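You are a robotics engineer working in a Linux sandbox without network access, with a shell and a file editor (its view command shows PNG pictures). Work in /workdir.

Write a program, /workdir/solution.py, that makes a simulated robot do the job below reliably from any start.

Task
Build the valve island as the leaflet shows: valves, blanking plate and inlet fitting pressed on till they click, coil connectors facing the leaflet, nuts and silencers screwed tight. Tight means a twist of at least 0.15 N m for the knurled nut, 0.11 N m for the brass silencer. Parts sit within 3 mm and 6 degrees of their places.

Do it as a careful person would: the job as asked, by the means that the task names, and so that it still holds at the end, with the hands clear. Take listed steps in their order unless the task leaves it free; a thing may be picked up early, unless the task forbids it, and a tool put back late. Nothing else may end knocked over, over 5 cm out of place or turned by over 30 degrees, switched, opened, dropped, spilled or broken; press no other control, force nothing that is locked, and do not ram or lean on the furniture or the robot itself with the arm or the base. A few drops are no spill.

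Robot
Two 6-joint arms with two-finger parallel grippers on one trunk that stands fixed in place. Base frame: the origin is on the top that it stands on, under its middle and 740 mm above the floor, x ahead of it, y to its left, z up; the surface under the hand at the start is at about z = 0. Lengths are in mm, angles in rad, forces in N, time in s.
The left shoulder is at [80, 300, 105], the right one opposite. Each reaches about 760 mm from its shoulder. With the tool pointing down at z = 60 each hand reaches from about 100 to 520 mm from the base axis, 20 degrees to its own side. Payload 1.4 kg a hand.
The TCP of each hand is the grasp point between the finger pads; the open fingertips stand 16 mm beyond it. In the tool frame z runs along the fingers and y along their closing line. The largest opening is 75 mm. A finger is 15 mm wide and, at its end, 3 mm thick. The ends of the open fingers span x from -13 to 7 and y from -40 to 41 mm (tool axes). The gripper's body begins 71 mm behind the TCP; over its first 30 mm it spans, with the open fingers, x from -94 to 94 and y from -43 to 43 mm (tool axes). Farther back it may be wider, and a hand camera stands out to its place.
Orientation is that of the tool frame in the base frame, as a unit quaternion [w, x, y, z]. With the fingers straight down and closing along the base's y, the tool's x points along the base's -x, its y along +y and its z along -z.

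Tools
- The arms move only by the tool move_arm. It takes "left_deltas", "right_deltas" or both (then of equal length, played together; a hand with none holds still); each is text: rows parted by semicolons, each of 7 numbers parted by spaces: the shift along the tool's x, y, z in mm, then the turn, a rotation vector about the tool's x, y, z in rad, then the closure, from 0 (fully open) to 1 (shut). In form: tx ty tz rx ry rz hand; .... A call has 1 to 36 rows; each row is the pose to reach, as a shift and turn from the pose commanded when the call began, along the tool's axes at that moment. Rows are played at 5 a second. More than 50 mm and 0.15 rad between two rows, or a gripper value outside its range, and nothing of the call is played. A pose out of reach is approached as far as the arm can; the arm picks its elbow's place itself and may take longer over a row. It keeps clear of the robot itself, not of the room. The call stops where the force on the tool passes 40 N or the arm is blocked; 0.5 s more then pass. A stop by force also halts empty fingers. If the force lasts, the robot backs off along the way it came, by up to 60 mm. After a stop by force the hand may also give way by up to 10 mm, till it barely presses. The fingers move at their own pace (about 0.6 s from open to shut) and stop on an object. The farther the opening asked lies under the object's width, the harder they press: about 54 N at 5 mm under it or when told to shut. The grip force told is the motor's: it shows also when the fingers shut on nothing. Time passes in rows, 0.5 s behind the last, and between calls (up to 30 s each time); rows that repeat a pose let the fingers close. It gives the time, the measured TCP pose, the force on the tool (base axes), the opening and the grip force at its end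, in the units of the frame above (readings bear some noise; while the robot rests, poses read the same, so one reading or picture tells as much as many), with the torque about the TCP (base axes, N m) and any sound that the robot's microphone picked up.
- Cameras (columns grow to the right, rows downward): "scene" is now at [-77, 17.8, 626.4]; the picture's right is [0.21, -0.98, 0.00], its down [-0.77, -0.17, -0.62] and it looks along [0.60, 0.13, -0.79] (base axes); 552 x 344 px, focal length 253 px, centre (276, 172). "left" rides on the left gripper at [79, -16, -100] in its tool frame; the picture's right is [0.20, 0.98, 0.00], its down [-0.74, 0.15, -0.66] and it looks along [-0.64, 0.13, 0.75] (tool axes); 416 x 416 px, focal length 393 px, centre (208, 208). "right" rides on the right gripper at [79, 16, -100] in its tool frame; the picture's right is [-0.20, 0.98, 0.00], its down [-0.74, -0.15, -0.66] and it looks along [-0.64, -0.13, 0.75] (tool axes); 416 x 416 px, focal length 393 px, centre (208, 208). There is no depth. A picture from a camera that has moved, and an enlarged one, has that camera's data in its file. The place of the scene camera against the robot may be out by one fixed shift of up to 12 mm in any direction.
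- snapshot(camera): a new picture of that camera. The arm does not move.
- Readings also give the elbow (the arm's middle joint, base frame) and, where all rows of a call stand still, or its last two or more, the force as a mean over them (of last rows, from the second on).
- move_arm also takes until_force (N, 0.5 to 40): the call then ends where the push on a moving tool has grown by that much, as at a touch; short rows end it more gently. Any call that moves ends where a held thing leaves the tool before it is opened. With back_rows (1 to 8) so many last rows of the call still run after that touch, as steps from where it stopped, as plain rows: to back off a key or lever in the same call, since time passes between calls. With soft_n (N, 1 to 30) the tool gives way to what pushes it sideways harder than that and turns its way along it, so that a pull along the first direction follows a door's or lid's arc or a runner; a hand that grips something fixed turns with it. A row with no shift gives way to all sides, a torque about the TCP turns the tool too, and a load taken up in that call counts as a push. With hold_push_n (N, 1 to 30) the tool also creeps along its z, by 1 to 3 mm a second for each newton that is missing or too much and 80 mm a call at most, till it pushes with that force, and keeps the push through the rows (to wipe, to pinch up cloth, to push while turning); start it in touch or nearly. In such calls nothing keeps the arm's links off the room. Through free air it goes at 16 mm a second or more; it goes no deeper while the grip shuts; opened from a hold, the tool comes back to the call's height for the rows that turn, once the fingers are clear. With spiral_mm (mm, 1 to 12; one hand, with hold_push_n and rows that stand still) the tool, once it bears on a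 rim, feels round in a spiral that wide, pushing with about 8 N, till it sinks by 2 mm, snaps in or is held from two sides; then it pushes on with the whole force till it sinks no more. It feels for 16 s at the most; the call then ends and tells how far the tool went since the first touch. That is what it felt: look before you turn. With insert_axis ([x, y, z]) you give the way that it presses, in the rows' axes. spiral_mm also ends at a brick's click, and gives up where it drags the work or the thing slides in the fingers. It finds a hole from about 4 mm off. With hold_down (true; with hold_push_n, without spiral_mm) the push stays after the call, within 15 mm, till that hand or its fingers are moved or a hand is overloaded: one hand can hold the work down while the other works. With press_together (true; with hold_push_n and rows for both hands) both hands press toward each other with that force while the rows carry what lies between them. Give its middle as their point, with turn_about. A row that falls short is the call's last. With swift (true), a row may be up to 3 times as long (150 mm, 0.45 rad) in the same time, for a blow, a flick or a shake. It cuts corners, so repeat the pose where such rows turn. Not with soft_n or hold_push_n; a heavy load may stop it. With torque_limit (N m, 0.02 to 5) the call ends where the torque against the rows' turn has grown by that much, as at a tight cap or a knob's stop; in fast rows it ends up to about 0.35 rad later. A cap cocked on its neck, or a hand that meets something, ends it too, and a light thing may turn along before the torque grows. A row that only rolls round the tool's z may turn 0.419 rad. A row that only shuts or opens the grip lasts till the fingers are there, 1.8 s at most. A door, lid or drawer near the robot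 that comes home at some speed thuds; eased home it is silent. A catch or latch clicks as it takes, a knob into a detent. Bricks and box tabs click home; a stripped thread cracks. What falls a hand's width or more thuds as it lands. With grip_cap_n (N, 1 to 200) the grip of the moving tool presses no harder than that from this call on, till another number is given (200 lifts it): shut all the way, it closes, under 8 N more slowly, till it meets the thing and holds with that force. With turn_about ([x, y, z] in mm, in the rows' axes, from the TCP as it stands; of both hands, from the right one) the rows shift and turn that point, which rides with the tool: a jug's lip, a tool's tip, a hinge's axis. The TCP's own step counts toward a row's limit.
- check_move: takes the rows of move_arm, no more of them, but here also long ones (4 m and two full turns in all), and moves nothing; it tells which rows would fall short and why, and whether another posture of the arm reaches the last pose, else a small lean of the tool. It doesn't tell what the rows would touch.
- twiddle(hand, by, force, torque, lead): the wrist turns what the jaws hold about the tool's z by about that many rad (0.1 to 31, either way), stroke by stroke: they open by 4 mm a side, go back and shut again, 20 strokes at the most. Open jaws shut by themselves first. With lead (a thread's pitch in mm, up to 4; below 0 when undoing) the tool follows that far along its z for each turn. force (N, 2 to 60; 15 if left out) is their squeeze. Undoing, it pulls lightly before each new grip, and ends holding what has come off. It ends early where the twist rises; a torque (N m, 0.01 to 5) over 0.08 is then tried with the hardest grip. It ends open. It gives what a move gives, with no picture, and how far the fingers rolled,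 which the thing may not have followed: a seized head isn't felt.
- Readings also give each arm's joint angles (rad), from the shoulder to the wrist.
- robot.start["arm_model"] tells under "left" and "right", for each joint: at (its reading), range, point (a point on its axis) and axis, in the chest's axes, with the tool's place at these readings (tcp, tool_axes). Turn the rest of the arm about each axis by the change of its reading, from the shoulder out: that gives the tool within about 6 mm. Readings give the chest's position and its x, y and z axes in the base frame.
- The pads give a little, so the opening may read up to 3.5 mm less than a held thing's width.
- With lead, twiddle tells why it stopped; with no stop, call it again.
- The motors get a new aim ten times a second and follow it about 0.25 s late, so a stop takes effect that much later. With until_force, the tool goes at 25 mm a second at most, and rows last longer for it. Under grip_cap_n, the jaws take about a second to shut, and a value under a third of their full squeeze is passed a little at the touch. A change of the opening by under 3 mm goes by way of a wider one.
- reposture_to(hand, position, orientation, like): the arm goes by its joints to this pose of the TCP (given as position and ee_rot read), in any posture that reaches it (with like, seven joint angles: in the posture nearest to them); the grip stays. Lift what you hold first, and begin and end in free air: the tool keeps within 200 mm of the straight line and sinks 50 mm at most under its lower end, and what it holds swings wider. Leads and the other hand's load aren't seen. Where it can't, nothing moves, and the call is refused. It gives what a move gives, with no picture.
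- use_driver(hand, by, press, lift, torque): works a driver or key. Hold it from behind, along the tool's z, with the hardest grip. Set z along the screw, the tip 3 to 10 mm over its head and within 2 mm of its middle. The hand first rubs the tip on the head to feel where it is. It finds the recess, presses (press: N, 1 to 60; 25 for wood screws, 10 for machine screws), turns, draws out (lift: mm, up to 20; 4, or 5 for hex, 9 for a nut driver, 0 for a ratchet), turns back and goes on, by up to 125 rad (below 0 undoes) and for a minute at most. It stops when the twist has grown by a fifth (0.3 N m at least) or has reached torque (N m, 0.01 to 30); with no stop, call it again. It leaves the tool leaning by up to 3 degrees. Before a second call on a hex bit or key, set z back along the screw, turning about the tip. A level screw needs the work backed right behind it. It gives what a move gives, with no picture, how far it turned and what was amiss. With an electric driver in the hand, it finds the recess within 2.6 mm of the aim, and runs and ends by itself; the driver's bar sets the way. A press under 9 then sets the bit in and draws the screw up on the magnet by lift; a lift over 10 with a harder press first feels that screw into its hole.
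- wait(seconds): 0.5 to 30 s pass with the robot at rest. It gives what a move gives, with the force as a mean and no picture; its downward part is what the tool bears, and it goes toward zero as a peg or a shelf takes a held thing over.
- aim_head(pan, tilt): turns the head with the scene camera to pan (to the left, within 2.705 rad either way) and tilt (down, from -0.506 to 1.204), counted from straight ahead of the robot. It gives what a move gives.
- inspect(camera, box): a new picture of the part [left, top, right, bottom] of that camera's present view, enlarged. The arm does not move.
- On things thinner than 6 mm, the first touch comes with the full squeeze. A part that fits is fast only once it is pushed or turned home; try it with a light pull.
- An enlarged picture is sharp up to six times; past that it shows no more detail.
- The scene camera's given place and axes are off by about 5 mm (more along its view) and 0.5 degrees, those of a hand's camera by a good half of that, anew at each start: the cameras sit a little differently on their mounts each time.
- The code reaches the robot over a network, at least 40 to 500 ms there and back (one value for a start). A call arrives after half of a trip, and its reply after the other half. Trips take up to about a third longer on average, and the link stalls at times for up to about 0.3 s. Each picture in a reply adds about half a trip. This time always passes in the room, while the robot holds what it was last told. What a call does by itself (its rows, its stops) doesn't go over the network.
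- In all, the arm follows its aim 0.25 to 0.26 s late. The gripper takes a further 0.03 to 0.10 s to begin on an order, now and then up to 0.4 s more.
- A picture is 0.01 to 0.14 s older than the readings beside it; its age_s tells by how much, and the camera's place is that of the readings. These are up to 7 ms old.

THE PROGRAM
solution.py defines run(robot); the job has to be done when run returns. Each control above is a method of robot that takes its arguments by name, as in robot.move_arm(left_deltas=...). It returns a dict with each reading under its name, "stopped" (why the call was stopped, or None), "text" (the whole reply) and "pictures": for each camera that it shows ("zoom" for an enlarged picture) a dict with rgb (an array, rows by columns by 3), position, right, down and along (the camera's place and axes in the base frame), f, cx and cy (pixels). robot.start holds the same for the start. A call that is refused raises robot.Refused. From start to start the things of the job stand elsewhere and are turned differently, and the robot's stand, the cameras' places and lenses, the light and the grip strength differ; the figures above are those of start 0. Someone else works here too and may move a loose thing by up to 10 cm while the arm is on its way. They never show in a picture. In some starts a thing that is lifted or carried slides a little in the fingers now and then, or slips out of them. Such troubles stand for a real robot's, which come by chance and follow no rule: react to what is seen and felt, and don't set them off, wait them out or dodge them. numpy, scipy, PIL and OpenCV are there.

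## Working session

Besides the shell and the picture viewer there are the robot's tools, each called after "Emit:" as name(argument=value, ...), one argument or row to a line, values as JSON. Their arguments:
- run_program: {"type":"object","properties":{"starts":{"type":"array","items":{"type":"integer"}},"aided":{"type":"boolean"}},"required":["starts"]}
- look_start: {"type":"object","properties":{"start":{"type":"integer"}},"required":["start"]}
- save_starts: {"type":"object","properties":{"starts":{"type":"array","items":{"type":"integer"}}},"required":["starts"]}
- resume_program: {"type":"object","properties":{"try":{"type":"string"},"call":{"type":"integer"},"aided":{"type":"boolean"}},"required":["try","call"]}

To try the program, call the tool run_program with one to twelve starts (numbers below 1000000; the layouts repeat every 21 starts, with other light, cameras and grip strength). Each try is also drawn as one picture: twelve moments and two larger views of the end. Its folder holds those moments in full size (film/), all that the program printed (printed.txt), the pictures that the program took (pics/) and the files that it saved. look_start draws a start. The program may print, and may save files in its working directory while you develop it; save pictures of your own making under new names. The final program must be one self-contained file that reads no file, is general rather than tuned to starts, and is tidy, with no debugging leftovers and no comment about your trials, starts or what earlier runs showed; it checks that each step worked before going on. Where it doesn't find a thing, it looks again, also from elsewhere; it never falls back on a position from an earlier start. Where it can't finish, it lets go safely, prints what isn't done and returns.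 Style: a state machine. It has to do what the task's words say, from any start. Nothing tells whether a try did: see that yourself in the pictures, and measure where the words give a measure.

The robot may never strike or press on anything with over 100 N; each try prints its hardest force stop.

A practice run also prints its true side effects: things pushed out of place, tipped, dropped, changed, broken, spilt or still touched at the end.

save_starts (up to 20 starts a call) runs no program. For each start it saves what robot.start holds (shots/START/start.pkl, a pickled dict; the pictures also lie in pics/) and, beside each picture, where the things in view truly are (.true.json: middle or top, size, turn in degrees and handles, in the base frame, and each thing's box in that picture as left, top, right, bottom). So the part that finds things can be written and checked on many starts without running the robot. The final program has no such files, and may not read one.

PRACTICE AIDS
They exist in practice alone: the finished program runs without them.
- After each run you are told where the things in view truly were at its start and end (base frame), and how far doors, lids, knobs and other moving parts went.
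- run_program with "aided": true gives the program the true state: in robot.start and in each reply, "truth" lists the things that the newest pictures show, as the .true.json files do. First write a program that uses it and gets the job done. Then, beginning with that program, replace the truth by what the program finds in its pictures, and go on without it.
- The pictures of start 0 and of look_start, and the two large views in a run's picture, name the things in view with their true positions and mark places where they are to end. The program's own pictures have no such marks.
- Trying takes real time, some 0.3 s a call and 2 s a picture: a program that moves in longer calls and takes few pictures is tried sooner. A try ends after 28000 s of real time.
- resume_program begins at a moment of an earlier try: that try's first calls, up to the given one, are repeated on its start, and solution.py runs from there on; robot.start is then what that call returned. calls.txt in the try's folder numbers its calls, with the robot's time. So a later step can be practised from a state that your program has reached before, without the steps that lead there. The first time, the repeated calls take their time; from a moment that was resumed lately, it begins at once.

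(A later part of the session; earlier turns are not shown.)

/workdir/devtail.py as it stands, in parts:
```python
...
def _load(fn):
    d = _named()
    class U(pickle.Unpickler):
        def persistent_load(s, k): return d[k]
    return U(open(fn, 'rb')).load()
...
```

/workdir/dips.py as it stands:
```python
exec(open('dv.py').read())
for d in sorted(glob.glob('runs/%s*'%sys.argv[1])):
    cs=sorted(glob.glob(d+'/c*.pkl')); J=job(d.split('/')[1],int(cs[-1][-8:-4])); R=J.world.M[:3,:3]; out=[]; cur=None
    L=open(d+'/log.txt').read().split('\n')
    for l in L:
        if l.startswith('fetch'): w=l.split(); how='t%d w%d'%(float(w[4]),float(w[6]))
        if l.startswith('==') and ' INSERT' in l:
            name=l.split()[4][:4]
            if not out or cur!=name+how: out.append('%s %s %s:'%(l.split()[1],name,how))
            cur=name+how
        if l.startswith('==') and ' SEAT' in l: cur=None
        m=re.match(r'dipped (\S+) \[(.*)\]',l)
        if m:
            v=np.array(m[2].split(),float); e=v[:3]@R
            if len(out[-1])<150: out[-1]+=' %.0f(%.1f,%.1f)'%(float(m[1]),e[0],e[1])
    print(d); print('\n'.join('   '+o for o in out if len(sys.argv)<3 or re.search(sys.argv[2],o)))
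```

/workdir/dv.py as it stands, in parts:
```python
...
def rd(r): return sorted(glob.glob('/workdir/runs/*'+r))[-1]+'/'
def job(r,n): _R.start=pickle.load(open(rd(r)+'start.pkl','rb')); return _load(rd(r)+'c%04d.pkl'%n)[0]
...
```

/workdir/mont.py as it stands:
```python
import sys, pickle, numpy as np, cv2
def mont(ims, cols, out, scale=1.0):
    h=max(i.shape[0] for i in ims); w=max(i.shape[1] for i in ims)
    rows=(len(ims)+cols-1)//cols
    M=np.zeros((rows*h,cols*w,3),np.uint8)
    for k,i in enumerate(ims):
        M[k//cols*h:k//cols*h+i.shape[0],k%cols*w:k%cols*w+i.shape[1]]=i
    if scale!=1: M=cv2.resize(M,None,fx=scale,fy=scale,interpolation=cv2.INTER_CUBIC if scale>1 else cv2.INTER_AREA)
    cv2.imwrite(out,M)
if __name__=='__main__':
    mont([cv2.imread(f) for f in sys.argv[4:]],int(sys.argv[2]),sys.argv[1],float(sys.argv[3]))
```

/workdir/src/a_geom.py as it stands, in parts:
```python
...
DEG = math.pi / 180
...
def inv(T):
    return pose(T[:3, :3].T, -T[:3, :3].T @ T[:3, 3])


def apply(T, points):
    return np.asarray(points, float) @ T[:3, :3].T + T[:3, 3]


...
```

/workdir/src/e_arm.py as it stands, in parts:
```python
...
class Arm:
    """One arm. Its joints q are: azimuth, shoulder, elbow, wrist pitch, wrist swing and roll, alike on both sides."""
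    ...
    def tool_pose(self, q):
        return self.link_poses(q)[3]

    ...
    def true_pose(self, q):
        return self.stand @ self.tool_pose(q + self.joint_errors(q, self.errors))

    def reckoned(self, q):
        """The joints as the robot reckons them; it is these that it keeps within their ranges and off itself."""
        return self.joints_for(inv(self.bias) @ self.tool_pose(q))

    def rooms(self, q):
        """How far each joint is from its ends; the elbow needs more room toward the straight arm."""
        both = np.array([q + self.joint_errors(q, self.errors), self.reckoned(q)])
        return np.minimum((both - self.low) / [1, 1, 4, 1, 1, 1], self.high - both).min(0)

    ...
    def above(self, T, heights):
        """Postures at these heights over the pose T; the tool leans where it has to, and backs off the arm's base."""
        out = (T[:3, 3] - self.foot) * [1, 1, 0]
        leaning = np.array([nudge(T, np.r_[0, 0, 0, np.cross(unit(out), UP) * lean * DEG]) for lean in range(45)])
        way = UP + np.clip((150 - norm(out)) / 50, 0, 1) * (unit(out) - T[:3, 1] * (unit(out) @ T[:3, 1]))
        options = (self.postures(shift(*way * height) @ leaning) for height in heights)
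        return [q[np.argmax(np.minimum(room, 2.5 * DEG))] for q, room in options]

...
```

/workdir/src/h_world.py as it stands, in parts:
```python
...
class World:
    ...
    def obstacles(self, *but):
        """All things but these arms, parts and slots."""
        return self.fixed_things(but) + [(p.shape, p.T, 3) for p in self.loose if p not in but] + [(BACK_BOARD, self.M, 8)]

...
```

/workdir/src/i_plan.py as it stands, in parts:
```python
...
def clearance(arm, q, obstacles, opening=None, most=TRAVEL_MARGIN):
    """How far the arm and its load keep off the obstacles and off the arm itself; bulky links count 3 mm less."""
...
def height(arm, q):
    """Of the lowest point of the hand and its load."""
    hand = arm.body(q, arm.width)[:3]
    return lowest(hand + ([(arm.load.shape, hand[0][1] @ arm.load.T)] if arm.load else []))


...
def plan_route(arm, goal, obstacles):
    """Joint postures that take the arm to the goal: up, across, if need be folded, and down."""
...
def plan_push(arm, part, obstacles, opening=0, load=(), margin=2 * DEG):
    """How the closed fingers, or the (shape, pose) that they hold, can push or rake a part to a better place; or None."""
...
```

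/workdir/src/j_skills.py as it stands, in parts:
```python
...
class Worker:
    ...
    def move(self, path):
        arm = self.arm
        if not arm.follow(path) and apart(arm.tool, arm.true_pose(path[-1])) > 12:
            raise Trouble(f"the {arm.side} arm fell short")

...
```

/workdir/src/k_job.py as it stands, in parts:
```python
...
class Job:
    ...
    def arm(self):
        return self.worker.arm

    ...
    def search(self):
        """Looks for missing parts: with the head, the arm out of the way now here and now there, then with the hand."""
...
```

```bash
cd /workdir; bash tr 036; ./py dips.py 036 'green|yellow' | head -50
```

```text
--- 036_start0 == 1129 t1545 RECOVER green valve
  127 SET_DOWN: the left arm was stopped: stopped in row 1 (left hand): the held thing left the tool; 
  532 INSERT: the green valve does not go in +624 INSERT +760 INSERT +829 INSERT +919 INSERT +1012 INSERT
--- 036_start12 == 278 t409 RECOVER silencer
  75 PUSH: the left arm was stopped: stopped in row 6 (left hand): the arm was blocked; 
  80 SET_DOWN: the blue is not held as it should be +86 SET_DOWN +92 SET_DOWN
  98 SET_DOWN: the left arm was stopped: stopped in row 2 (left hand): the held thing left the tool; 
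  221 FETCH: a pose is out of reach
  258 FETCH: the silencer is not where it was
--- 036_start13 == 360 t869 RECOVER fitting
  324 CHOOSE: the fitting can't be got at +329 CHOOSE +334 CHOOSE +345 CHOOSE +350 CHOOSE +355 CHOOSE +360 CHOOSE
--- 036_start3 == 1035 t1247 RECOVER yellow valve
  442 FETCH: the yellow is not held as it should be +461 SET_DOWN +467 SET_DOWN +473 SET_DOWN
  608 INSERT: the yellow valve does not go in +735 INSERT +897 INSERT
--- 036_start4 == 1213 t1719 RECOVER blue valve
  157 FETCH: the silencer is not where it was
  364 INSERT: the yellow valve does not go in
  1019 FETCH: the fingers did not close on the nut
  1086 CHOOSE: the coil can't be got at
  1207 PRESS: no room to press +1210 PRESS +1213 PRESS
--- 036_start5 == 893 t1137 RECOVER yellow valve
  344 INSERT: the yellow valve does not go in +413 INSERT +485 INSERT +555 INSERT +649 INSERT +703 INSERT +791 INSERT
--- 036_start7 == 1022 t1386 RECOVER yellow valve
  471 INSERT: the yellow valve does not go in +557 INSERT +631 INSERT +703 INSERT +818 INSERT +867 INSERT +957 INSERT
--- 036_start9 == 190 t375 RECOVER silencer
  133 FETCH: the silencer is not held as it should be
  164 SET_DOWN: the right arm was stopped: stopped in row 8 (right hand): the held thing left the tool; 
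  174 CHOOSE: the silencer can't be got at +178 CHOOSE +182 CHOOSE +186 CHOOSE +190 CHOOSE
runs/036_start0

runs/036_start12

runs/036_start13

runs/036_start3

runs/036_start4

runs/036_start5

runs/036_start7

runs/036_start9
```

```bash
cd /workdir; ./py dips.py 036 'blue valve$|red valve$|plate' | head -50; cat dips.py
```

```text
runs/036_start0

runs/036_start12

runs/036_start13

runs/036_start3

runs/036_start4

runs/036_start5

runs/036_start7

runs/036_start9

exec(open('dv.py').read())
for d in sorted(glob.glob('runs/%s*'%sys.argv[1])):
    cs=sorted(glob.glob(d+'/c*.pkl')); J=job(d.split('/')[1],int(cs[-1][-8:-4])); R=J.world.M[:3,:3]; out=[]; cur=None
    L=open(d+'/log.txt').read().split('\n')
    for l in L:
        if l.startswith('fetch'): w=l.split(); how='t%d w%d'%(float(w[4]),float(w[6]))
        if l.startswith('==') and ' INSERT' in l:
            name=l.split()[4][:4]
            if not out or cur!=name+how: out.append('%s %s %s:'%(l.split()[1],name,how))
            cur=name+how
        if l.startswith('==') and ' SEAT' in l: cur=None
        m=re.match(r'dipped (\S+) \[(.*)\]',l)
        if m:
            v=np.array(m[2].split(),float); e=v[:3]@R
            if len(out[-1])<150: out[-1]+=' %.0f(%.1f,%.1f)'%(float(m[1]),e[0],e[1])
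    print(d); print('\n'.join('   '+o for o in out if len(sys.argv)<3 or re.search(sys.argv[2],o)))
```

```bash
cd /workdir; ./py dips.py 036 | grep -v "^$" | cut -c1-175
```

```text
runs/036_start0
   198 sile t-19 w16: 5(-0.6,-0.2)
   281 sile t-30 w16: 5(-0.6,0.2)
   355 fitt t0 w17: 7(0.5,-0.1)
   415 plat t0 w26: 6(0.1,-0.5)
   487 blue t-9 w26: 6(-0.4,-1.6)
   532 gree t-30 w8: 2(-0.6,-0.8) 2(-1.6,-0.4) 2(1.0,-1.1) 2(-1.7,-1.6) 2(2.1,-1.2) 1(1.2,-2.2) -0(0.1,1.1) 1(0.7,-1.6) 2(-0.6,-1.2) 0(1.1,-0.1)
   760 gree t-14 w8: 1(-0.4,-1.0) -0(0.1,1.2) 1(0.1,-2.3) 2(-0.3,-0.1) 1(0.9,-1.5) -1(0.2,0.6) -1(0.8,1.0) 1(0.1,-1.6) -0(-1.1,1.3) -1(1.3,-0.4)
   919 gree t-40 w8: 2(1.4,-0.6) 2(0.9,-0.8) 3(1.1,-0.9) 2(-0.4,-1.5) 2(2.0,-1.0) 2(1.0,-0.8) 2(-0.1,-1.1) 2(0.6,-1.3) 2(1.3,-0.7) 2(1.4,-1.7)
runs/036_start12
   148 sile t-29 w16: 4(-0.8,0.2)
runs/036_start13
   75 sile t0 w16: 4(0.3,0.0)
   146 sile t-10 w16: 6(0.6,0.0)
   239 plat t0 w26: 6(-1.0,-0.6)
runs/036_start3
   123 sile t-20 w16: 4(-0.4,-0.4)
   197 sile t-30 w16: 1(-0.0,-0.1) 6(-0.5,2.5)
   326 plat t0 w26: 6(0.8,-0.7)
   369 fitt t9 w17: 9(-0.6,-0.3)
   532 red t0 w26: 7(-0.8,-0.1)
   575 blue t0 w26: 7(-0.1,0.1)
   608 yell t30 w26: 0(-0.7,0.7) 2(0.2,2.3) 0(0.1,-0.2) 2(-0.1,0.8) 1(0.7,1.0) 1(-0.2,2.1) 1(-0.8,2.0) -0(-0.5,-1.8) 1(-2.0,-0.4) -0(1.6,-1.5) 1(-0.3,1.6)
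runs/036_start4
   94 sile t10 w16: 5(-1.1,-0.1)
   182 sile t-10 w16: 6(0.4,-0.1)
   272 plat t0 w26: 6(0.1,0.1)
   312 fitt t9 w17: 2(-0.3,-0.3) 6(-1.3,0.7)
   364 yell t19 w8: 3(-2.3,-0.6) 1(-1.5,1.2) 3(-1.1,-0.6) 2(-3.0,-0.5) 3(-0.9,0.6) 3(-0.4,-0.4) 2(-0.9,0.6) 4(0.0,-1.1)
   651 red t0 w26: 8(0.0,0.0)
   712 gree t-9 w26: 3(-0.4,0.1) 4(-0.8,0.1)
   802 blue t0 w26: 6(-0.8,-0.4)
   848 coil t-10 w24: 8(-0.1,0.8)
   887 coil t-10 w24: 3(0.7,-0.1)
   921 coil t-30 w24: 11(0.5,0.5)
   1137 coil t-9 w24: 6(0.1,0.5)
   1171 nut t-9 w22: 3(-0.1,-0.1)
runs/036_start5
   102 sile t0 w16: 4(-0.3,-0.3)
   170 sile t-19 w16: 5(0.4,-0.4)
   253 fitt t9 w17: 7(0.6,-0.5)
   305 plat t-10 w26: 5(-0.1,-0.9)
   344 yell t-9 w26: 1(-0.4,-1.1) 1(-0.5,-1.2) 2(-0.4,-1.3) 1(-1.3,-0.8) 1(0.5,-0.8) 1(0.3,-0.7) 1(-0.4,-1.1) 1(-0.4,-1.1) 2(-1.5,-0.6) 1(0.2,-1.5)
   485 yell t0 w26: 1(-0.2,-0.8) 1(-0.8,-0.1) 1(-0.3,-1.3) 1(-1.4,-0.8) 2(0.3,-1.3) 1(-0.2,-0.8) -1(0.2,1.6) 1(-0.6,-1.1) 1(-1.5,-0.6) 1(0.4,-1.0)
   649 yell t-9 w26: 0(-0.1,-1.1) -1(0.4,0.9) 1(0.6,-1.3) 1(-1.1,-0.4) 1(0.8,-1.3) 1(-0.4,-1.8) -0(0.5,1.3) 1(-0.4,-0.8) 1(-1.1,-0.4) 1(0.6,-0.9)
   791 yell t-29 w26: 1(-0.7,-0.3) 1(0.2,-0.2) 1(-0.7,-0.8) 2(-1.3,-0.5) 1(0.9,-0.5)
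runs/036_start7
   82 sile t0 w16: 4(-0.5,-0.6)
   155 sile t-40 w16: 4(1.1,-0.4)
   229 fitt t0 w17: 5(0.1,-0.8)
   274 plat t-10 w26: 6(0.4,-1.1)
   341 red t0 w26: 7(-0.2,-1.1)
   400 blue t-10 w26: 6(0.4,-0.9)
   471 yell t0 w26: 2(0.5,-0.5) 1(0.1,1.5) 3(0.2,-1.2) 0(-1.3,0.1) 2(1.4,-0.8) 2(-0.2,-0.8) 2(0.4,-0.9) 2(0.0,-1.4) 2(-0.8,-0.9) 2(1.3,-0.8)
   631 yell t-20 w26: 2(0.3,-0.3) 3(0.1,-0.4) 3(-0.4,-0.5) 2(-1.3,-0.7) 3(1.3,-0.6) 2(0.4,-0.6) 3(0.4,-0.7) 3(0.1,-0.7) 3(-0.9,-1.1) 2(1.5,-0.6)
   818 yell t0 w26: 1(0.2,-0.8) 0(0.1,1.1) 2(-0.4,-1.3) 2(-0.3,-1.1) 2(0.8,-0.8) 2(0.4,-0.6) 0(0.1,1.6) 3(0.4,-1.1) 2(-1.0,-1.1) 3(1.5,-1.3) 3(-0.8,-0.5)
runs/036_start9
   76 sile t0 w16: 3(-0.2,0.2)
```

```bash
cd /workdir; grep -n "^==" runs/036_start4/log.txt | awk '$2>280 && $2<620' | cut -d: -f2 | tr '\n' ';'; echo; awk '/^== /{on=($2>=370 && $2<450)} on' runs/036_start4/log.txt | grep -v "^load\|^island" | cut -c1-150 | tail -62
```

```text
== 289 t484 SEAT plate;== 295 t493 VERIFY plate;== 297 t493 CHOOSE plate;== 297 t493 EXAMINE fitting;== 300 t497 CHOOSE fitting;== 300 t497 FETCH fitting;== 312 t515 INSERT fitting;== 339 t546 SEAT fitting;== 345 t556 VERIFY fitting;== 347 t556 CHOOSE fitting;== 347 t556 EXAMINE blue valve;== 350 t564 CHOOSE blue valve;== 350 t564 FETCH yellow valve;== 364 t582 INSERT yellow valve;== 537 t778 RECOVER yellow valve;== 539 t781 INSERT yellow valve;== 606 t855 SEAT yellow valve;== 614 t868 VERIFY yellow valve;== 616 t868 PRESS yellow valve;
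```

```bash
cd /workdir; bash lg 036_start4 606 22; echo ...; bash lg 036_start4 712 60 | grep -v "^load\|^island\|^settled" | head -24; awk '/^== /{on=($2>=606 && $2<640)} on' runs/036_start4/log.txt | grep "^   #\|^  !" | cut -c1-130 | head -30; ls runs/036_start4/o06[01]*
```

```text
== 606 t855 SEAT yellow valve
down [0.0 0.2 3.6 0.4 -0.4 0.3] ()
pushed [0.2 0.2 3.7 0.4 -0.4 0.2] ()
== 614 t868 VERIFY yellow valve
island 0.98 262 [-0.7 0.5 0.5 0.1 0.1 0.0]
seated 0.77 [0.1 -0.1 5.2 2.3 0.8 -0.1]
== 616 t868 PRESS yellow valve
  !618 every row is in reach
island 0.97 360 [1.0 -0.0 0.3 0.2 -0.0 -0.1]
  !628 heard: snap
pressed [-0.6 1.0 0.2] (([423.5 -239.2 78.7] True False))
== 630 t889 VERIFY yellow valve
island 0.97 246 [0.8 -0.9 0.4 -0.2 0.2 -0.0]
seated 0.76 [0.1 0.2 -0.8 0.3 0.1 0.1]
== 632 t889 CHOOSE yellow valve
== 632 t889 EXAMINE blue valve
  !633 every row is in reach
examine red ((0.67 [-0.9 4.5 0.5 -0.2 0.1 -0.8]))
== 635 t895 CHOOSE blue valve
== 635 t895 FETCH red valve
fetch right red tilt 0.01 width 26.00 44.00 9.00 True
  !636 right hand would fall short: row 7, 8, 9, 10, 11, 12, 13, 14, 15 (row 7: the arm would meet the robot's body; short by 8.0 mm and 0.052 rad; another posture of the
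...
== 712 t993 INSERT green valve
  !713 every row is in reach
sight 0.88 565 [-0.6 0.3 -0.1 -0.1 -0.0 0.2]
dipped 2.70 [-0.2 0.3 4.5 0.0 0.4 0.2]
dipped 2.60
dipped 3.66 [-0.5 0.6 3.6 -0.2 0.0 0.2]
== 753 t1040 SEAT green valve
down [-0.0 0.4 3.9 -0.3 0.0 0.1] ()
pushed [-0.3 1.0 3.7 -0.3 0.0 0.2] ()
== 761 t1054 VERIFY green valve
seated 0.68 [0.2 -0.3 4.8 0.9 0.9 0.4]
== 763 t1054 PRESS green valve
  !765 every row is in reach
  !775 heard: snap
pressed [-0.6 1.0 0.5] (([392.5 -207.6 79.0] True False))
== 777 t1074 VERIFY green valve
seated 0.82 [0.1 -0.1 -0.2 0.1 0.0 -0.0]
== 779 t1074 CHOOSE green valve
== 779 t1074 FETCH blue valve
fetch right blue tilt 0.04 width 26.00 34.00 3.18 True
  !781 every row is in reach
locate 0.83 [-3.4 2.6 0.7 0.4 0.1 0.2]
locate 0.87 [-0.6 -0.1 0.2 -0.3 0.2 -0.0]
at grip [-0.3 -0.5 0.4 -0.2 0.3 -0.1]
   #607 move_arm 4 t 856.90 F (-1.20 0.20 1.30) M (0.04 0.02 0.02) w 7.90 58.30 (439.70 -208.40 109.30)
   #608 move_arm 4 t 858.40 F (0.00 -0.30 3.10) M (-0.01 0.05 -0.03) w 7.90 57.90 (439.50 -207.90 109.00)
   #609 move_arm 4 t 859.90 F (0.30 0.90 4.60) M (-0.08 0.07 -0.01) w 7.90 57.70 (439.30 -206.70 108.30)
   #610 move_arm 4 t 861.40 F (0.30 -0.60 4.10) M (-0.14 0.03 -0.04) w 7.90 57.80 (439.60 -206.90 107.70)
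   #611 move_arm 4 t 862.90 F (1.60 0.20 6.40) M (-0.19 0.04 -0.02) w 7.90 58.30 (439.30 -206.30 106.50)
   #612 move_arm 4 t 864.50 F (-0.10 0.30 0.40) M (-0.02 -0.02 -0.02) w 7.90 57.60 (439.90 -208.40 109.40)
   #613 move_arm 3 t 866.00 F (-1.10 -0.60 -0.50) M (0.02 -0.02 0.02) w 26.80 0.10 (439.70 -208.60 109.50)
   #614 move_arm 8 t 868.30 F (1.80 1.00 0.60) M (0.02 0.02 0.02) w 26.80 0.00 (440.40 -208.40 142.90)
   #617 move_arm 1 t 870.70 F (0.80 0.70 0.80) M (-0.02 0.04 -0.02) w 13.90 0.10 (440.70 -209.20 142.40)
   #618 check_move 4 t None F None M None w None None None
  !618 every row is in reach
   #619 move_arm 11 t 873.90 F (1.50 -0.10 0.60) M (0.02 0.01 0.07) w 13.90 0.00 (429.50 -228.90 123.70)
   #620 move_arm 5 t 875.60 F (0.90 0.60 -0.30) M (-0.03 -0.01 0.03) w 13.90 0.10 (429.80 -227.80 102.40)
   #622 move_arm 2 t 877.20 F (-0.20 0.30 -0.40) M (-0.05 -0.02 -0.01) w 13.90 0.10 (428.90 -226.70 102.10)
   #623 move_arm 2 t 878.30 F (1.20 0.70 0.10) M (-0.03 -0.03 -0.04) w 13.90 0.10 (429.30 -226.70 101.60)
   #624 move_arm 3 t 879.60 F (-1.20 -0.60 0.50) M (0.02 -0.02 -0.01) w 13.90 0.00 (428.60 -226.80 96.70)
   #625 move_arm 4 t 881.10 F (1.70 0.20 5.80) M (-0.05 0.03 -0.01) w 13.90 0.00 (429.00 -225.90 96.30)
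   #626 move_arm 4 t 882.60 F (1.00 -0.80 7.60) M (0.00 0.00 -0.05) w 13.90 0.30 (429.10 -226.40 95.40)
   #627 move_arm 4 t 884.10 F (0.30 0.60 11.40) M (0.01 0.03 0.00) w 13.90 0.50 (429.30 -225.60 93.40)
   #628 move_arm 4 t 885.70 F (3.00 1.40 20.10) M (-0.14 -0.05 -0.01) w 13.90 0.00 (428.50 -225.00 88.10)
  !628 heard: snap
   #629 move_arm 4 t 887.20 F (0.50 0.70 2.90) M (-0.01 -0.07 0.01) w 13.80 0.10 (428.70 -226.50 92.00)
   #630 move_arm 9 t 889.70 F (0.00 0.30 -0.20) M (0.04 -0.01 -0.04) w 13.90 0.00 (430.60 -225.80 138.60)
   #633 check_move 7 t None F None M None w None None None
  !633 every row is in reach
   #634 move_arm 18 t 895.20 F (0.30 1.50 -0.10) M (-0.02 0.01 0.04) w 13.90 0.00 (80.90 21.70 176.90)
   #636 check_move 15 t None F None M None w None None None
  !636 right hand would fall short: row 7, 8, 9, 10, 11, 12, 13, 14, 15 (row 7: the arm would meet the robot's body; short by 8.0 
   #637 move_arm 1 t 898.40 F (0.50 0.30 -0.80) M (-0.02 -0.01 -0.01) w 43.90 0.10 (80.70 21.80 176.80)
   #638 check_move 8 t None F None M None w None None None
runs/036_start4/o0615_island.jpg
runs/036_start4/o0616_seated.jpg
```

```bash
cd /workdir; ls runs/036_start4/o07[5-7]* runs/036_start7/o04[7-8]* | tr '\n' ' '; python3 mont.py tmp/m.png 3 1.2 runs/036_start4/o0615_island.jpg runs/036_start4/o0616_seated.jpg runs/036_start4/o0763_seated.jpg runs/036_start4/o0779_seated.jpg runs/036_start7/o047[3-9]_sight.jpg  runs/036_start5/o034[5-9]_sight.jpg
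```

```text
runs/036_start4/o0762_island.jpg runs/036_start4/o0763_seated.jpg runs/036_start4/o0768_island.jpg runs/036_start4/o0778_island.jpg runs/036_start4/o0779_seated.jpg runs/036_start7/o0471_load.jpg runs/036_start7/o0475_sight.jpg runs/036_start7/o0476_load.jpg runs/036_start7/o0477_island.jpg 
```

View /workdir/tmp/m.png

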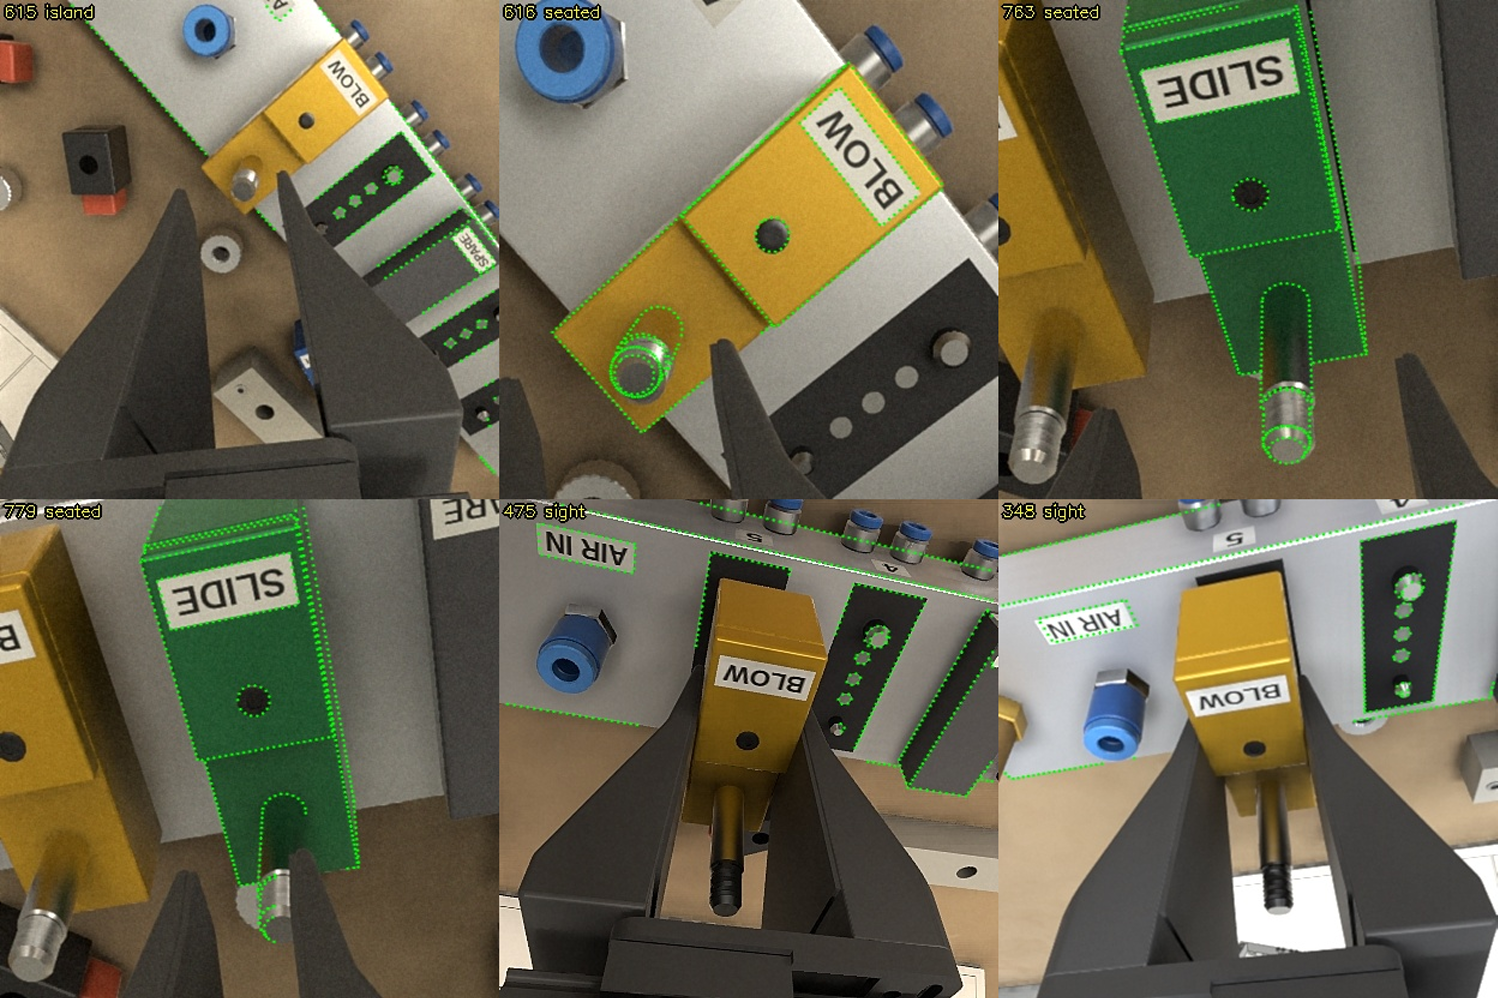

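```bash
cd /workdir; cat > raw <<'E'
#!/bin/bash
# raw RUN from to : raw log lines between calls
d=$(ls -d /workdir/runs/*$1|tail -1); awk -v a=$2 -v b=$3 '/^   #/{n=substr($1,2)+0} n>=a && n<=b' $d/log.txt | grep -v "check_move\|every row is in reach" | sed 's/move_arm //; s/0 / /g; s/0)/)/g; s/^ *//' | cut -c1-${4:-130}
E
chmod +x raw; ./raw 036_start4 796 808; echo; ./raw 036_start4 1183 1200; grep -h "heard" runs/03[1-6]*/log.txt | sed 's/.*heard/heard/; s/|.*//' | sort | uniq -c; cat > tmp/t.py <<'E'
exec(open('dv.py').read())
r=sys.argv[1]
J=job(r,int(sorted(glob.glob(rd(r)+'c*.pkl'))[-1][-8:-4]))
last={}
for f in sorted(glob.glob(rd(r)+'r*.pkl')):
    n=int(os.path.basename(f)[1:5])
    if n<int(sys.argv[2]) or n>int(sys.argv[3]): continue
    d=_load(f)
    for t in d['truth'] or []:
        k=t['name']; v=(tuple(t.get('centre',t.get('top',()))),t.get('yaw_deg',t.get('yaw')),t.get('tilt_deg',t.get('tilt')))
        if len(sys.argv)>4 and not re.search(sys.argv[4],k): continue
        if v not in last.setdefault(k,[]): last[k].append(v); print(n,k,v)
E
./py tmp/t.py 036_start4 779 850 'valve|plate|fitting' | head -30
```

```text
#796 2 t 1099.7 F (-0.1 0.5 -0.6) M (0.03 0.03 -0.02) w 33.6 0.1 (395.8 -88.2 44.5)
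#797 4 t 1101.2 F (-0.4 -1.4 -0.7) M (0.02 -0.03 0.0) w 33.6 0.0 (396.0 -88.2 41.0)
#798 4 t 1102.7 F (-0.9 -0.2 0.5) M (0.01 -0.01 -0.01) w 33.6 0.1 (394.7 -88.8 38.6)
#799 2 t 1103.9 F (0.3 0.7 0.5) M (-0.01 0.02 -0.05) w 33.6 0.1 (394.7 -89.2 37.3)
at grip [-0.3 -0.5 0.4 -0.2 0.3 -0.1]
#80 1 t 1105.3 F (-0.2 -0.9 -0.8) M (-0.05 0.0 0.0) w 25.6 58.0 (394.4 -89.3 37.3)
#801 6 t 1107.2 F (1.3 1.3 -1.3) M (-0.01 0.0 0.06) w 25.6 58.0 (393.3 -90.1 54.2)
load 0.84 [0.2 -0.8 -0.3 0.6 0.3 -0.2] 25.60
== 802 t1107 INSERT blue valve
#804 19 t 1112.5 F (0.1 -1.2 -1.1) M (-0.02 0.04 0.01) w 25.6 57.9 (282.9 -102.9 107.0)
!804 heard: pop
#805 5 t 1114.5 F (0.1 -0.2 -1.4) M (0.0 0.02 0.05) w 25.6 57.6 (282.2 -102.6 90.7)
sight 0.94 461 [-0.4 -0.2 -0.4 -0.2 0.3 0.4]
load 0.82 [-0.1 0. 0.1 -0.1 0. 0.1] 25.60
island 0.92 474 [0.2 -0.2 0.5 0.2 -0.2 -0.4]

#1183 2 t 1677.9 F (-0.3 -0.9 0.5) M (-0.02 -0.01 0.0) w 21.3 57.3 (308.8 -76.1 139.4)
settled True [0.3 0.1 0.6 -0.2 0.4 0.2]
load 0.96 [-0.1 -0. 0.1 -0. -0. -0.0] 21.30
island 0.92 233 [-1.9 2.2 -0.5 0.3 0.2 -0.0]
#1186 2 t 1679.8 F (0.4 0.2 0.1) M (-0.01 -0.02 0.03) w 21.3 57.6 (307.9 -75.5 139.2)
#1187 2 t 1680.9 F (-0.2 0.3 -0.2) M (-0.01 -0.04 -0.01) w 21.3 57.9 (307.2 -76.4 138.6)
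#1188 2 t 1682.1 F (0.2 -0.8 -0.4) M (-0.02 -0.02 0.03) w 21.3 58.2 (308.5 -76.6 138.7)
settled True [0. -0.4 1.4 -0.6 0.2 -0.1]
#1189 6 t 1684.0 F (-0.6 -1.7 3.6) M (0.03 0.02 0.0) w 21.3 58.4 (308.7 -76.0 130.6)
!1189 heard: pop
dipped 2.75 [-0.1 -0. 7.3 -0.5 0.2 0.0]
== 1189 t1684 SEAT nut on the coil on the blue valve
#119 4 t 1685.5 F (0.4 -0.7 1.5) M (0.05 -0.03 0.03) w 21.3 58.2 (308.5 -75.8 131.1)
#1191 2 t 1686.7 F (-0.1 1.0 1.0) M (0.07 -0.07 0.02) w 21.4 30.6 (308.8 -75.7 131.6)
#1192 14 t 1690.2 F (-0.4 -0.3 0.9) M (0.02 -0.02 0.03) w 21.4 30.6 (311.4 -72.9 131.1)
first stroke 180.0 7.67
#1193 3 t 1691.8 F (0.7 0.3 -0.2) M (-0.03 -0.05 -0.02) w 40.5 0.0 (311.4 -72.3 131.1)
#1194 6 t 1693.7 F (0.5 -0.6 0.7) M (0.02 0.0 0.01) w 40.5 0.1 (310.9 -72.7 160.1)
== 1194 t1693 VERIFY nut on the coil on the blue valve
island 0.9 228 [-0.8 -2.9 1.1 -0.2 -0.3 0.0]
seated 0.97 [0.1 0.3 7.7 -0.2 0.2 -0.3]
== 1196 t1693 SCREW nut on the coil on the blue valve
strokes 210.0 0.00
#1197 1 t 1696.2 F (0.3 0.0 0.7) M (-0.02 0.01 -0.01) w 35.5 0.0 (310.7 -72.6 160.0)
#1199 31 t 1703.5 F (0.2 0.1 0.5) M (0.0 0.02 -0.01) w 35.5 0.0 (307.8 -79.2 179.3)
#120 5 t 1705.2 F (0.8 1.0 1.2) M (-0.01 0.01 -0.05) w 35.5 0.2 (308.7 -78.0 161.4)
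      6 heard: pop
     43 heard: snap
      1 heard: thud 
779 blue valve ((389.0, -86.0, 33.0), 30.0, 0)
779 red valve ((333.0, -135.0, 73.0), -45.0, 0)
779 green valve ((398.0, -200.0, 73.0), -45.0, 0)
779 yellow valve ((431.0, -233.0, 73.0), -45.0, 0)
779 blue inlet fitting ((465.0, -267.0, 46.0), 127.0, 0)
779 blanking plate ((366.0, -168.0, 48.0), -45.0, 0)
802 blue valve ((388.0, -87.0, 50.0), 30.0, 1)
806 blue valve ((301.0, -102.0, 90.0), -44.0, 0)
816 blue valve ((301.0, -102.0, 84.0), -45.0, 1)
829 blue valve ((301.0, -103.0, 73.0), -45.0, 0)
```

```bash
cd /workdir; sed -i 's/s\/0 \/ \/g; s\/0)\/)\/g;/s\/\\(\\.[0-9]\\)0\/\\1\/g;/' raw; cat > tmp/t2.py <<'E'
exec(open('dv.py').read())
J=job('036_start4',802); arm=J.arm; slot=J.slot
Arm.permits=lambda *a,**k: True
tool=J.move.target@inv(arm.load.T)
high,*_=arm.above(tool,slot.meets_at+12+np.array([18,12]))
obs=J.world.obstacles(arm)
route=plan_route(arm,high,obs)
P=[arm.q,*route]
for a,b in zip(P,P[1:]):
    print((b/DEG).round(),[(int(clearance(arm,q,obs)),int(height(arm,q))) for q in np.linspace(a,b,12)])
E
./py tmp/t2.py; sed -n '/^def gap/,/^def lowest/p' src/b_shapes.py; sed -n '/^class Shape/,/^class Outline/p' src/b_shapes.py
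```

```text
[ 37.  30.  67.  79.   1. -82.] [(4, 18), (6, 24), (10, 30), (10, 36), (13, 42), (14, 48), (15, 54), (15, 60), (15, 66), (15, 72), (15, 78), (15, 85)]
[40.  1. 92. 69.  0. -4.] [(15, 85), (15, 93), (11, 100), (5, 106), (5, 111), (11, 116), (15, 120), (15, 124), (15, 127), (15, 130), (15, 133), (15, 136)]
[40. 14. 92. 69.  0. -4.] [(15, 136), (15, 131), (15, 125), (15, 120), (15, 115), (15, 109), (15, 104), (15, 99), (15, 93), (15, 88), (15, 82), (15, 77)]
def gap(things, others, most=30.0):
    """The least distance between two lists of (shape, pose), as far as it is under most."""
    for (a, A, *_), (b, B, *_) in itertools.product(things, others):
        between = A[:3, :3] @ a.centre + A[:3, 3] - B[:3, :3] @ b.centre - B[:3, 3]
        if between @ between < (a.radius + b.radius + most) ** 2:
            D = inv(B) @ A
            for shape, points in ((b, apply(D, a.rim)), (a, (b.rim - D[:3, 3]) @ D[:3, :3])):
                points = points[((points > shape.low - max(most, 0)) & (points < shape.high + max(most, 0))).all(1)]
                if len(points):
                    most = min(most, shape.distance(points).min())
    return most


def lowest(things):
class Shape:
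    """Solids, with flat marks on them: rings that run counter-clockwise as seen from outside, and a colour."""

    def __init__(self, solids, marks=()):
        self.solids, self.marks = list(solids), list(marks)
        self.corners = np.vstack([s.corners for s in self.solids])
        self.low, self.high = self.corners.min(0), self.corners.max(0)
        self.centre = (self.low + self.high) / 2
        self.radius = norm(self.corners - self.centre).max()
        self.mark_normals = [np.cross(r[1] - r[0], r[2] - r[1]) for r, _ in self.marks]
        self.stack_axis = np.ptp([s.centre for s in self.solids], axis=0).argmax()

    def rim(self):
        """Points all along the edges."""
        spacing = 3 + self.radius / 20
        points = np.vstack([np.linspace(a, b, int(norm(b - a) / spacing) + 2)
                            for s in self.solids for a, b in s.corners[s.edges[:, :2]]])
        points = np.vstack([self.corners, points])
        return points[np.unique(np.round(points / 2.5), axis=0, return_index=True)[1]]

    def distance(self, points):
        """A lower bound of each point's distance; below zero inside."""
        return functools.reduce(np.minimum, ((s.planes[:, :3] @ points.T - s.planes[:, 3:]).max(0) for s in self.solids))

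    def seen_marks(self, eye):
        return [m for m, normal in zip(self.marks, self.mark_normals) if normal @ (eye - m[0][0]) > 0]

    def seen_edges(self, eye):
        rings = [np.stack([ring, np.roll(ring, -1, 0), 0 * ring], 1) for ring, _ in self.seen_marks(eye)]
        return np.concatenate([s.seen_edges(eye) for s in self.solids] + rings)

    def hides(self, points, eye, grow):
        hidden = np.zeros(len(points), bool)
        if (norm(np.cross(unit(points - eye), self.centre - eye)) < self.radius + 2 * max(grow, 0)).any():
            for solid in self.solids:
                hidden |= solid.hides(points, eye, grow)
        return hidden


class Outline:
```

```bash
cd /workdir; ./raw 036_start12 40 99 110 | grep -v "^#.* 2 t" | head -70; ls runs/036_start12/o00[4-9]* | xargs -n1 basename | tr '\n' ' '
```

```text
#42 13 t 38.5 F (-1.0 0.4 -1.3) M (0.04 0.01 0.0) w 75.1 0.0 (468.8 295.1 118.8)
sight 0.97 425 [0.4 0.5 0.2 -0.1 0.4 0.3]
#45 15 t 42.6 F (0.3 -0.4 0.4) M (-0.02 -0.01 0.05) w 75.1 0.1 (409.5 235.7 129.7)
sight 0.97 554 [0.3 -0.8 0.0 0.0 0.0 0.2]
#48 16 t 46.8 F (-0.7 0.4 -0.6) M (0.05 0.01 -0.02) w 75.1 0.0 (399.4 196.7 125.7)
sight 0.97 635 [0.6 1.1 0.1 0.0 0.1 -0.2]
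errors [-0.2 0.1 -0.4 -6.1 0.0 1.7] [3.1 -0.1 0.7] [-0.1 -0.1 -0.0 0.0 0.2]
== 49 t46 CHOOSE 
hemmed in coil [353.7 70.1 14.0]
== 49 t46 EXAMINE silencer
#51 16 t 53.1 F (-0.4 0.3 -0.4) M (-0.02 0.03 0.03) w 75.1 0.0 (325.9 104.2 106.2)
examine coil ((0.31 [-0.5 -1.8 -0.1 -0.0 0.0 0.3]))
== 52 t53 CHOOSE silencer
hemmed in coil [353.2 68.3 13.9]
hemmed in silencer [701.3 395.7 21.5]
== 52 t53 EXAMINE silencer
#54 17 t 87.2 F (-2.9 0.1 1.0) M (-0.03 0.05 0.02) w 75.1 0.0 (571.7 365.4 94.8)
examine silencer ((0.73 [5.7 2.5 0.0 -0.0 0.0 -2.8]))
== 55 t87 CHOOSE silencer
hemmed in yellow [781.7 533.4 33.1]
== 55 t87 EXAMINE silencer
#57 9 t 91.2 F (-3.0 -0.4 -0.2) M (-0.03 -0.02 0.0) w 75.1 0.1 (592.9 446.1 122.9)
examine yellow ((0.57 [8.5 6.3 0.2 -0.0 -0.1 -0.1]))
== 58 t91 CHOOSE silencer
hemmed in yellow [790.1 539.7 33.4]
== 58 t91 EXAMINE silencer
#60 12 t 96.0 F (-1.4 -0.3 -0.1) M (0.0 -0.01 0.0) w 75.1 0.1 (356.3 457.9 121.1)
examine blue ((0.64 [-2.8 1.3 -0.8 0.1 -0.0 -0.0]))
== 61 t96 CHOOSE silencer
hemmed in yellow [790.1 539.7 33.4]
== 61 t96 FETCH silencer
fetch left blue tilt -50.02 width 8.7 26.7 9.0 False
#62 1 t 98.8 F (0.3 0.5 0.4) M (-0.03 0.02 -0.04) w 27.0 0.1 (356.3 458.1 121.1)
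#64 15 t 102.5 F (-0.7 0.0 -0.3) M (0.02 0.04 0.02) w 27.0 0.0 (374.5 500.4 103.5)
#65 5 t 104.0 F (0.6 -0.1 0.4) M (0.03 0.05 -0.01) w 27.0 0.1 (375.1 499.8 88.2)
locate 0.88 [2.4 0.3 -1.2 -0.2 -0.0 0.7]
#67 4 t 105.6 F (0.2 0.5 1.0) M (0.03 0.05 -0.01) w 27.0 0.1 (377.0 500.5 79.7)
#68 5 t 107.1 F (-0.3 -2.6 -0.4) M (0.02 0.03 0.01) w 27.0 0.1 (376.6 499.5 68.2)
locate 0.78 [-0.7 0.4 0.0 0.2 0.7 0.3]
#70 6 t 109.1 F (-0.6 -0.1 -0.5) M (0.03 -0.04 0.01) w 27.0 0.0 (378.3 500.6 58.0)
at grip [0.5 0.3 -0.4 0.2 -0.2 0.1]
#73 1 t 111.8 F (-0.3 0.8 0.1) M (0.01 0.01 0.01) w 8.1 49.6 (378.2 499.1 54.4)
#74 6 t 113.6 F (-0.1 -0.5 -1.3) M (0.03 0.0 0.0) w 8.1 49.9 (377.3 498.5 73.7)
load 0.86 [1.1 -0.7 -0.5 0.1 -0.0 -0.1] 8.1
== 75 t113 PUSH silencer
#77 22 t 119.3 F (4.3 1.1 -3.4) M (-0.02 0.06 0.02) w 8.1 49.5 (787.9 511.7 61.7)
#78 6 t 121.6 F (2.3 -0.5 -0.6) M (0.04 0.02 -0.02) w 8.1 50.1 (791.6 511.5 70.4)
!78 stopped in row 6 (left hand): the arm was blocked; the commanded pose is now the measured one
TROUBLE the left arm was stopped: stopped in row 6 (left hand): the arm was blocked; the commanded pose is now
== 78 t121 RECOVER silencer
#79 reposture_to 1 t 122.4 F (3.3 0.3 -1.0) M (-0.01 0.04 0.03) w 8.1 50.1 (789.5 510.8 51.9)
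#80 5 t 123.9 F (-5.8 -1.4 -0.2) M (0.01 0.02 0.02) w 8.1 49.9 (787.1 510.3 64.9)
== 80 t123 SET_DOWN silencer
#82 20 t 128.7 F (-0.4 -2.7 -1.2) M (-0.04 0.03 0.03) w 7.8 49.4 (370.0 493.7 85.3)
#83 5 t 130.2 F (-1.8 -1.9 -2.0) M (0.03 0.03 0.01) w 7.8 50.0 (371.4 495.1 64.5)
load 0.27 [7.0 -7.2 1.1 -0.9 3.4 -0.8] 7.8
TROUBLE the blue is not held as it should be
== 84 t130 RECOVER silencer
#85 reposture_to 1 t 131.2 F (-1.1 -0.3 -1.2) M (-0.02 -0.03 0.0) w 7.8 49.9 (371.4 494.9 64.6)
#86 5 t 132.7 F (0.7 -0.1 -1.1) M (-0.01 0.01 0.04) w 7.8 50.0 (370.1 494.7 79.1)
== 86 t132 SET_DOWN silencer
#88 3 t 134.2 F (0.2 0.9 -1.3) M (-0.03 0.06 0.03) w 7.8 50.0 (375.3 499.8 85.8)
#89 5 t 135.7 F (-0.7 -0.2 -1.0) M (0.05 0.02 0.01) w 7.8 49.8 (374.7 498.9 69.2)
load 0.37 [-4.4 -0.6 -5.7 0.1 -1.2 0.2] 7.8
TROUBLE the blue is not held as it should be
== 90 t135 RECOVER silencer
#91 reposture_to 1 t 136.6 F (-0.3 -0.3 -1.1) M (-0.05 0.01 0.01) w 7.8 50.3 (374.8 498.9 69.1)
#92 5 t 138.2 F (-0.9 0.5 -0.9) M (0.01 -0.01 0.0) w 7.8 49.3 (374.0 498.9 82.5)
== 92 t138 SET_DOWN silencer
#94 3 t 139.5 F (-0.3 0.0 -0.9) M (0.02 0.02 0.0) w 7.8 50.1 (375.4 499.7 83.5)
o0040_sight.jpg o0043_sight.jpg o0046_sight.jpg o0049_sight.jpg o0052_examine.jpg o0055_examine.jpg o0058_examine.jpg o0061_examine.jpg o0066_locate.jpg o0069_locate.jpg o0075_load.jpg o0084_load.jpg o0090_load.jpg o0096_load.jpg 
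```

```bash
cd /workdir; ./py tmp/t.py 036_start12 58 130 'blue valve|yellow' | head; cat > tmp/t2.py <<'E'
exec(open('dv.py').read())
J=job('036_start12',75); arm=J.arm; part=J.pushed; world=J.world
Arm.permits=lambda *a,**k: True
obstacles = world.obstacles(part, arm) + [(arm.load.shape, J.move.target, 3)]
held=(J.move.width, [(arm.load.shape, arm.load.T)])
push=plan_push(arm, part, obstacles, *held); print(push is None)
push=push or plan_push(arm, part, obstacles, *held, margin=0.0)
top = apply(part.T, part.shape.corners)[:, 2].max()
over=top + 12 - apply(push.tool, push.contact)[2]
print(push.step,push.riding,push.contact,over,push.tool[:3,3],part.middle)
for q in arm.above(push.tool,over+np.array([18,12,6,0,-over])):
    print(q/DEG,arm.reckoned(q)/DEG,arm.rooms(q).min()/DEG,arm.true_pose(q)[:3,3],(inv(arm.bias)@arm.tool_pose(q))[:3,3],height(arm,q))
high=arm.above(push.tool,[over+18])[0]
for q in plan_route(arm,high,world.obstacles(arm)): print(q/DEG,height(arm,q),clearance(arm,q,world.obstacles(arm)))
print(arm.bias[:3,3],arm.low/DEG,arm.high/DEG)
E
./py tmp/t2.py; grep -n "^ *7[78] " runs/036_start12/calls.txt | cut -c1-300; for s in 0 3 5 7; do echo S$s; grep -A0 "^push\|^touch\|PUSH" runs/036_start$s/log.txt | grep -v "^pushed \[" | cut -c1-120; done
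```

```text
58 yellow valve ((780.0, 536.0, 33.0), 60.0, 0)
61 blue valve ((379.0, 493.0, 33.0), 15.0, 0)
75 blue valve ((378.0, 493.0, 52.0), 15.0, 1)
84 blue valve ((382.0, 492.0, 48.0), 45.0, 14)
90 blue valve ((385.0, 496.0, 53.0), 45.0, 14)
96 blue valve ((386.0, 498.0, 52.0), 45.0, 14)
105 blue valve ((348.0, 479.0, 13.0), 37.0, 90)
105 yellow valve ((586.0, 588.0, 13.0), 78.0, 90)
False
[-195.76   40.99    0.  ] True [ 14.12 -38.94  72.62] 51.575339895285175 [775.96 512.58  81.89] [790.13 539.7   33.36]
[16.22 61.58 53.   -9.97 12.45 91.55] [15.51 74.27 28.62  1.68 11.76 91.37] 2.715961357236271 [775.96 512.58 151.47] [794.18 513.22 119.56] 102.97353370129841
[16.22 61.91 52.78 -9.07 12.45 91.54] [15.51 74.78 28.    2.79 11.77 91.35] 2.5607289980678787 [775.96 512.58 145.47] [793.71 513.1  113.66] 95.79233743483175
[ 16.22  62.31  53.39 -10.08  12.45  91.54] [15.51 74.74 29.44  1.39 11.77 91.35] 2.920877591335123 [775.96 512.58 139.47] [793.69 513.1  107.66] 89.79233760592356
[16.22 62.66 53.1  -9.16 12.45 91.53] [15.51 75.32 28.69  2.56 11.77 91.33] 2.731416254669044 [775.96 512.58 133.47] [793.23 512.97 101.77] 82.62627491978881
[16.23 66.7  53.27 -9.36 12.46 91.5 ] [15.52 79.33 28.47  2.75 11.8  91.25] 2.67624064049696 [775.96 512.58  81.89] [791.34 512.49  50.72] 26.545054970749824
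[50.3  12.75 90.43 76.43 49.05 95.21] 87.29950699506402 15.0
[16.22 23.79 81.5  36.02  6.23 91.55] 91.43190238047002 15.0
[16.22 61.58 53.   -9.97 12.45 91.55] 102.97353370129841 15.0
[-27.36  -0.24   2.85] [-173.    -88.     17.76  -88.    -88.   -118.  ] [148. 118. 175.  88.  88. 118.]
77:77 119.3 s move_arm
78:78 121.6 s move_arm
S0
== 52 t68 PUSH silencer
--
push yellow 60.00 [2.9 65.0 46.6 10.8 -14.3 -73.9] [-173.1 83.0 0.0] True
--
touch [-1.2 -1.1 -3.9]
--
pushed along [-171.8 78.9 -3.8]
--
== 93 t141 PUSH silencer
--
push plate 48.00 [21.9 63.8 40.4 29.3 -4.3 105.8] [-177.5 -92.2 0.0] True
--
touch [1.3 1.5 -3.0]
--
pushed along [-168.6 -91.0 -1.1]
--
== 135 t212 PUSH silencer
--
push plate 16.00 [34.4 56.6 46.8 62.2 1.5 -93.7] [-7.2 -22.9 0.0] False
--
touch [-0.3 0.5 -0.8]
--
pushed along [-6.0 -18.9 1.3]
--
== 154 t250 PUSH silencer
--
push plate 12.00 [34.3 59.1 40.9 69.6 1.2 -92.8] [-2.0 -31.9 0.0] False
--
touch [-1.1 -0.2 -2.3]
--
pushed along [-0.6 -30.2 0.6]
--
== 169 t284 PUSH silencer
--
push plate 8.00 [24.7 57.4 42.0 74.1 -0.5 109.0] [7.1 -39.4 0.0] True
--
touch [-2.6 -0.1 -3.2]
--
pushed along [5.6 -33.4 -3.4]
--
--
--
S3
== 58 t67 PUSH silencer
--
push nut 56.00 [-12.4 72.4 36.6 14.7 -5.2 89.1] [-51.9 20.9 0.0] True
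--
touch [-1.1 -0.5 -3.7]
--
pushed along [-50.3 14.8 -3.0]
--
== 82 t111 PUSH silencer
--
push nut 40.00 [-7.4 66.6 36.8 37.1 8.1 103.0] [-110.7 -16.9 0.0] True
--
touch [-0.5 -0.2 -5.5]
--
pushed along [-105.4 -15.5 -6.8]
--
--
--
--
S5
== 57 t71 PUSH silencer
--
push coil 52.00 [-11.4 67.9 40.6 22.0 12.2 100.5] [-133.2 27.5 0.0] True
--
touch [-2.0 -0.6 -4.0]
--
pushed along [-133.2 26.4 -6.7]
--
== 74 t108 PUSH silencer
--
push coil 60.00 [-4.1 72.3 37.5 13.0 15.7 100.3] [-120.9 -159.3 0.0] True
--
touch [-0.4 -0.0 -2.3]
--
pushed along [-116.5 -155.9 -3.0]
--
--
S7
== 56 t77 PUSH silencer
--
push plate 8.00 [-19.2 42.2 69.3 58.7 -0.9 -18.5] [80.2 78.2 0.0] True
--
touch [-1.7 -0.4 -3.0]
--
pushed along [68.2 69.7 -3.8]
--
--
--
--
```

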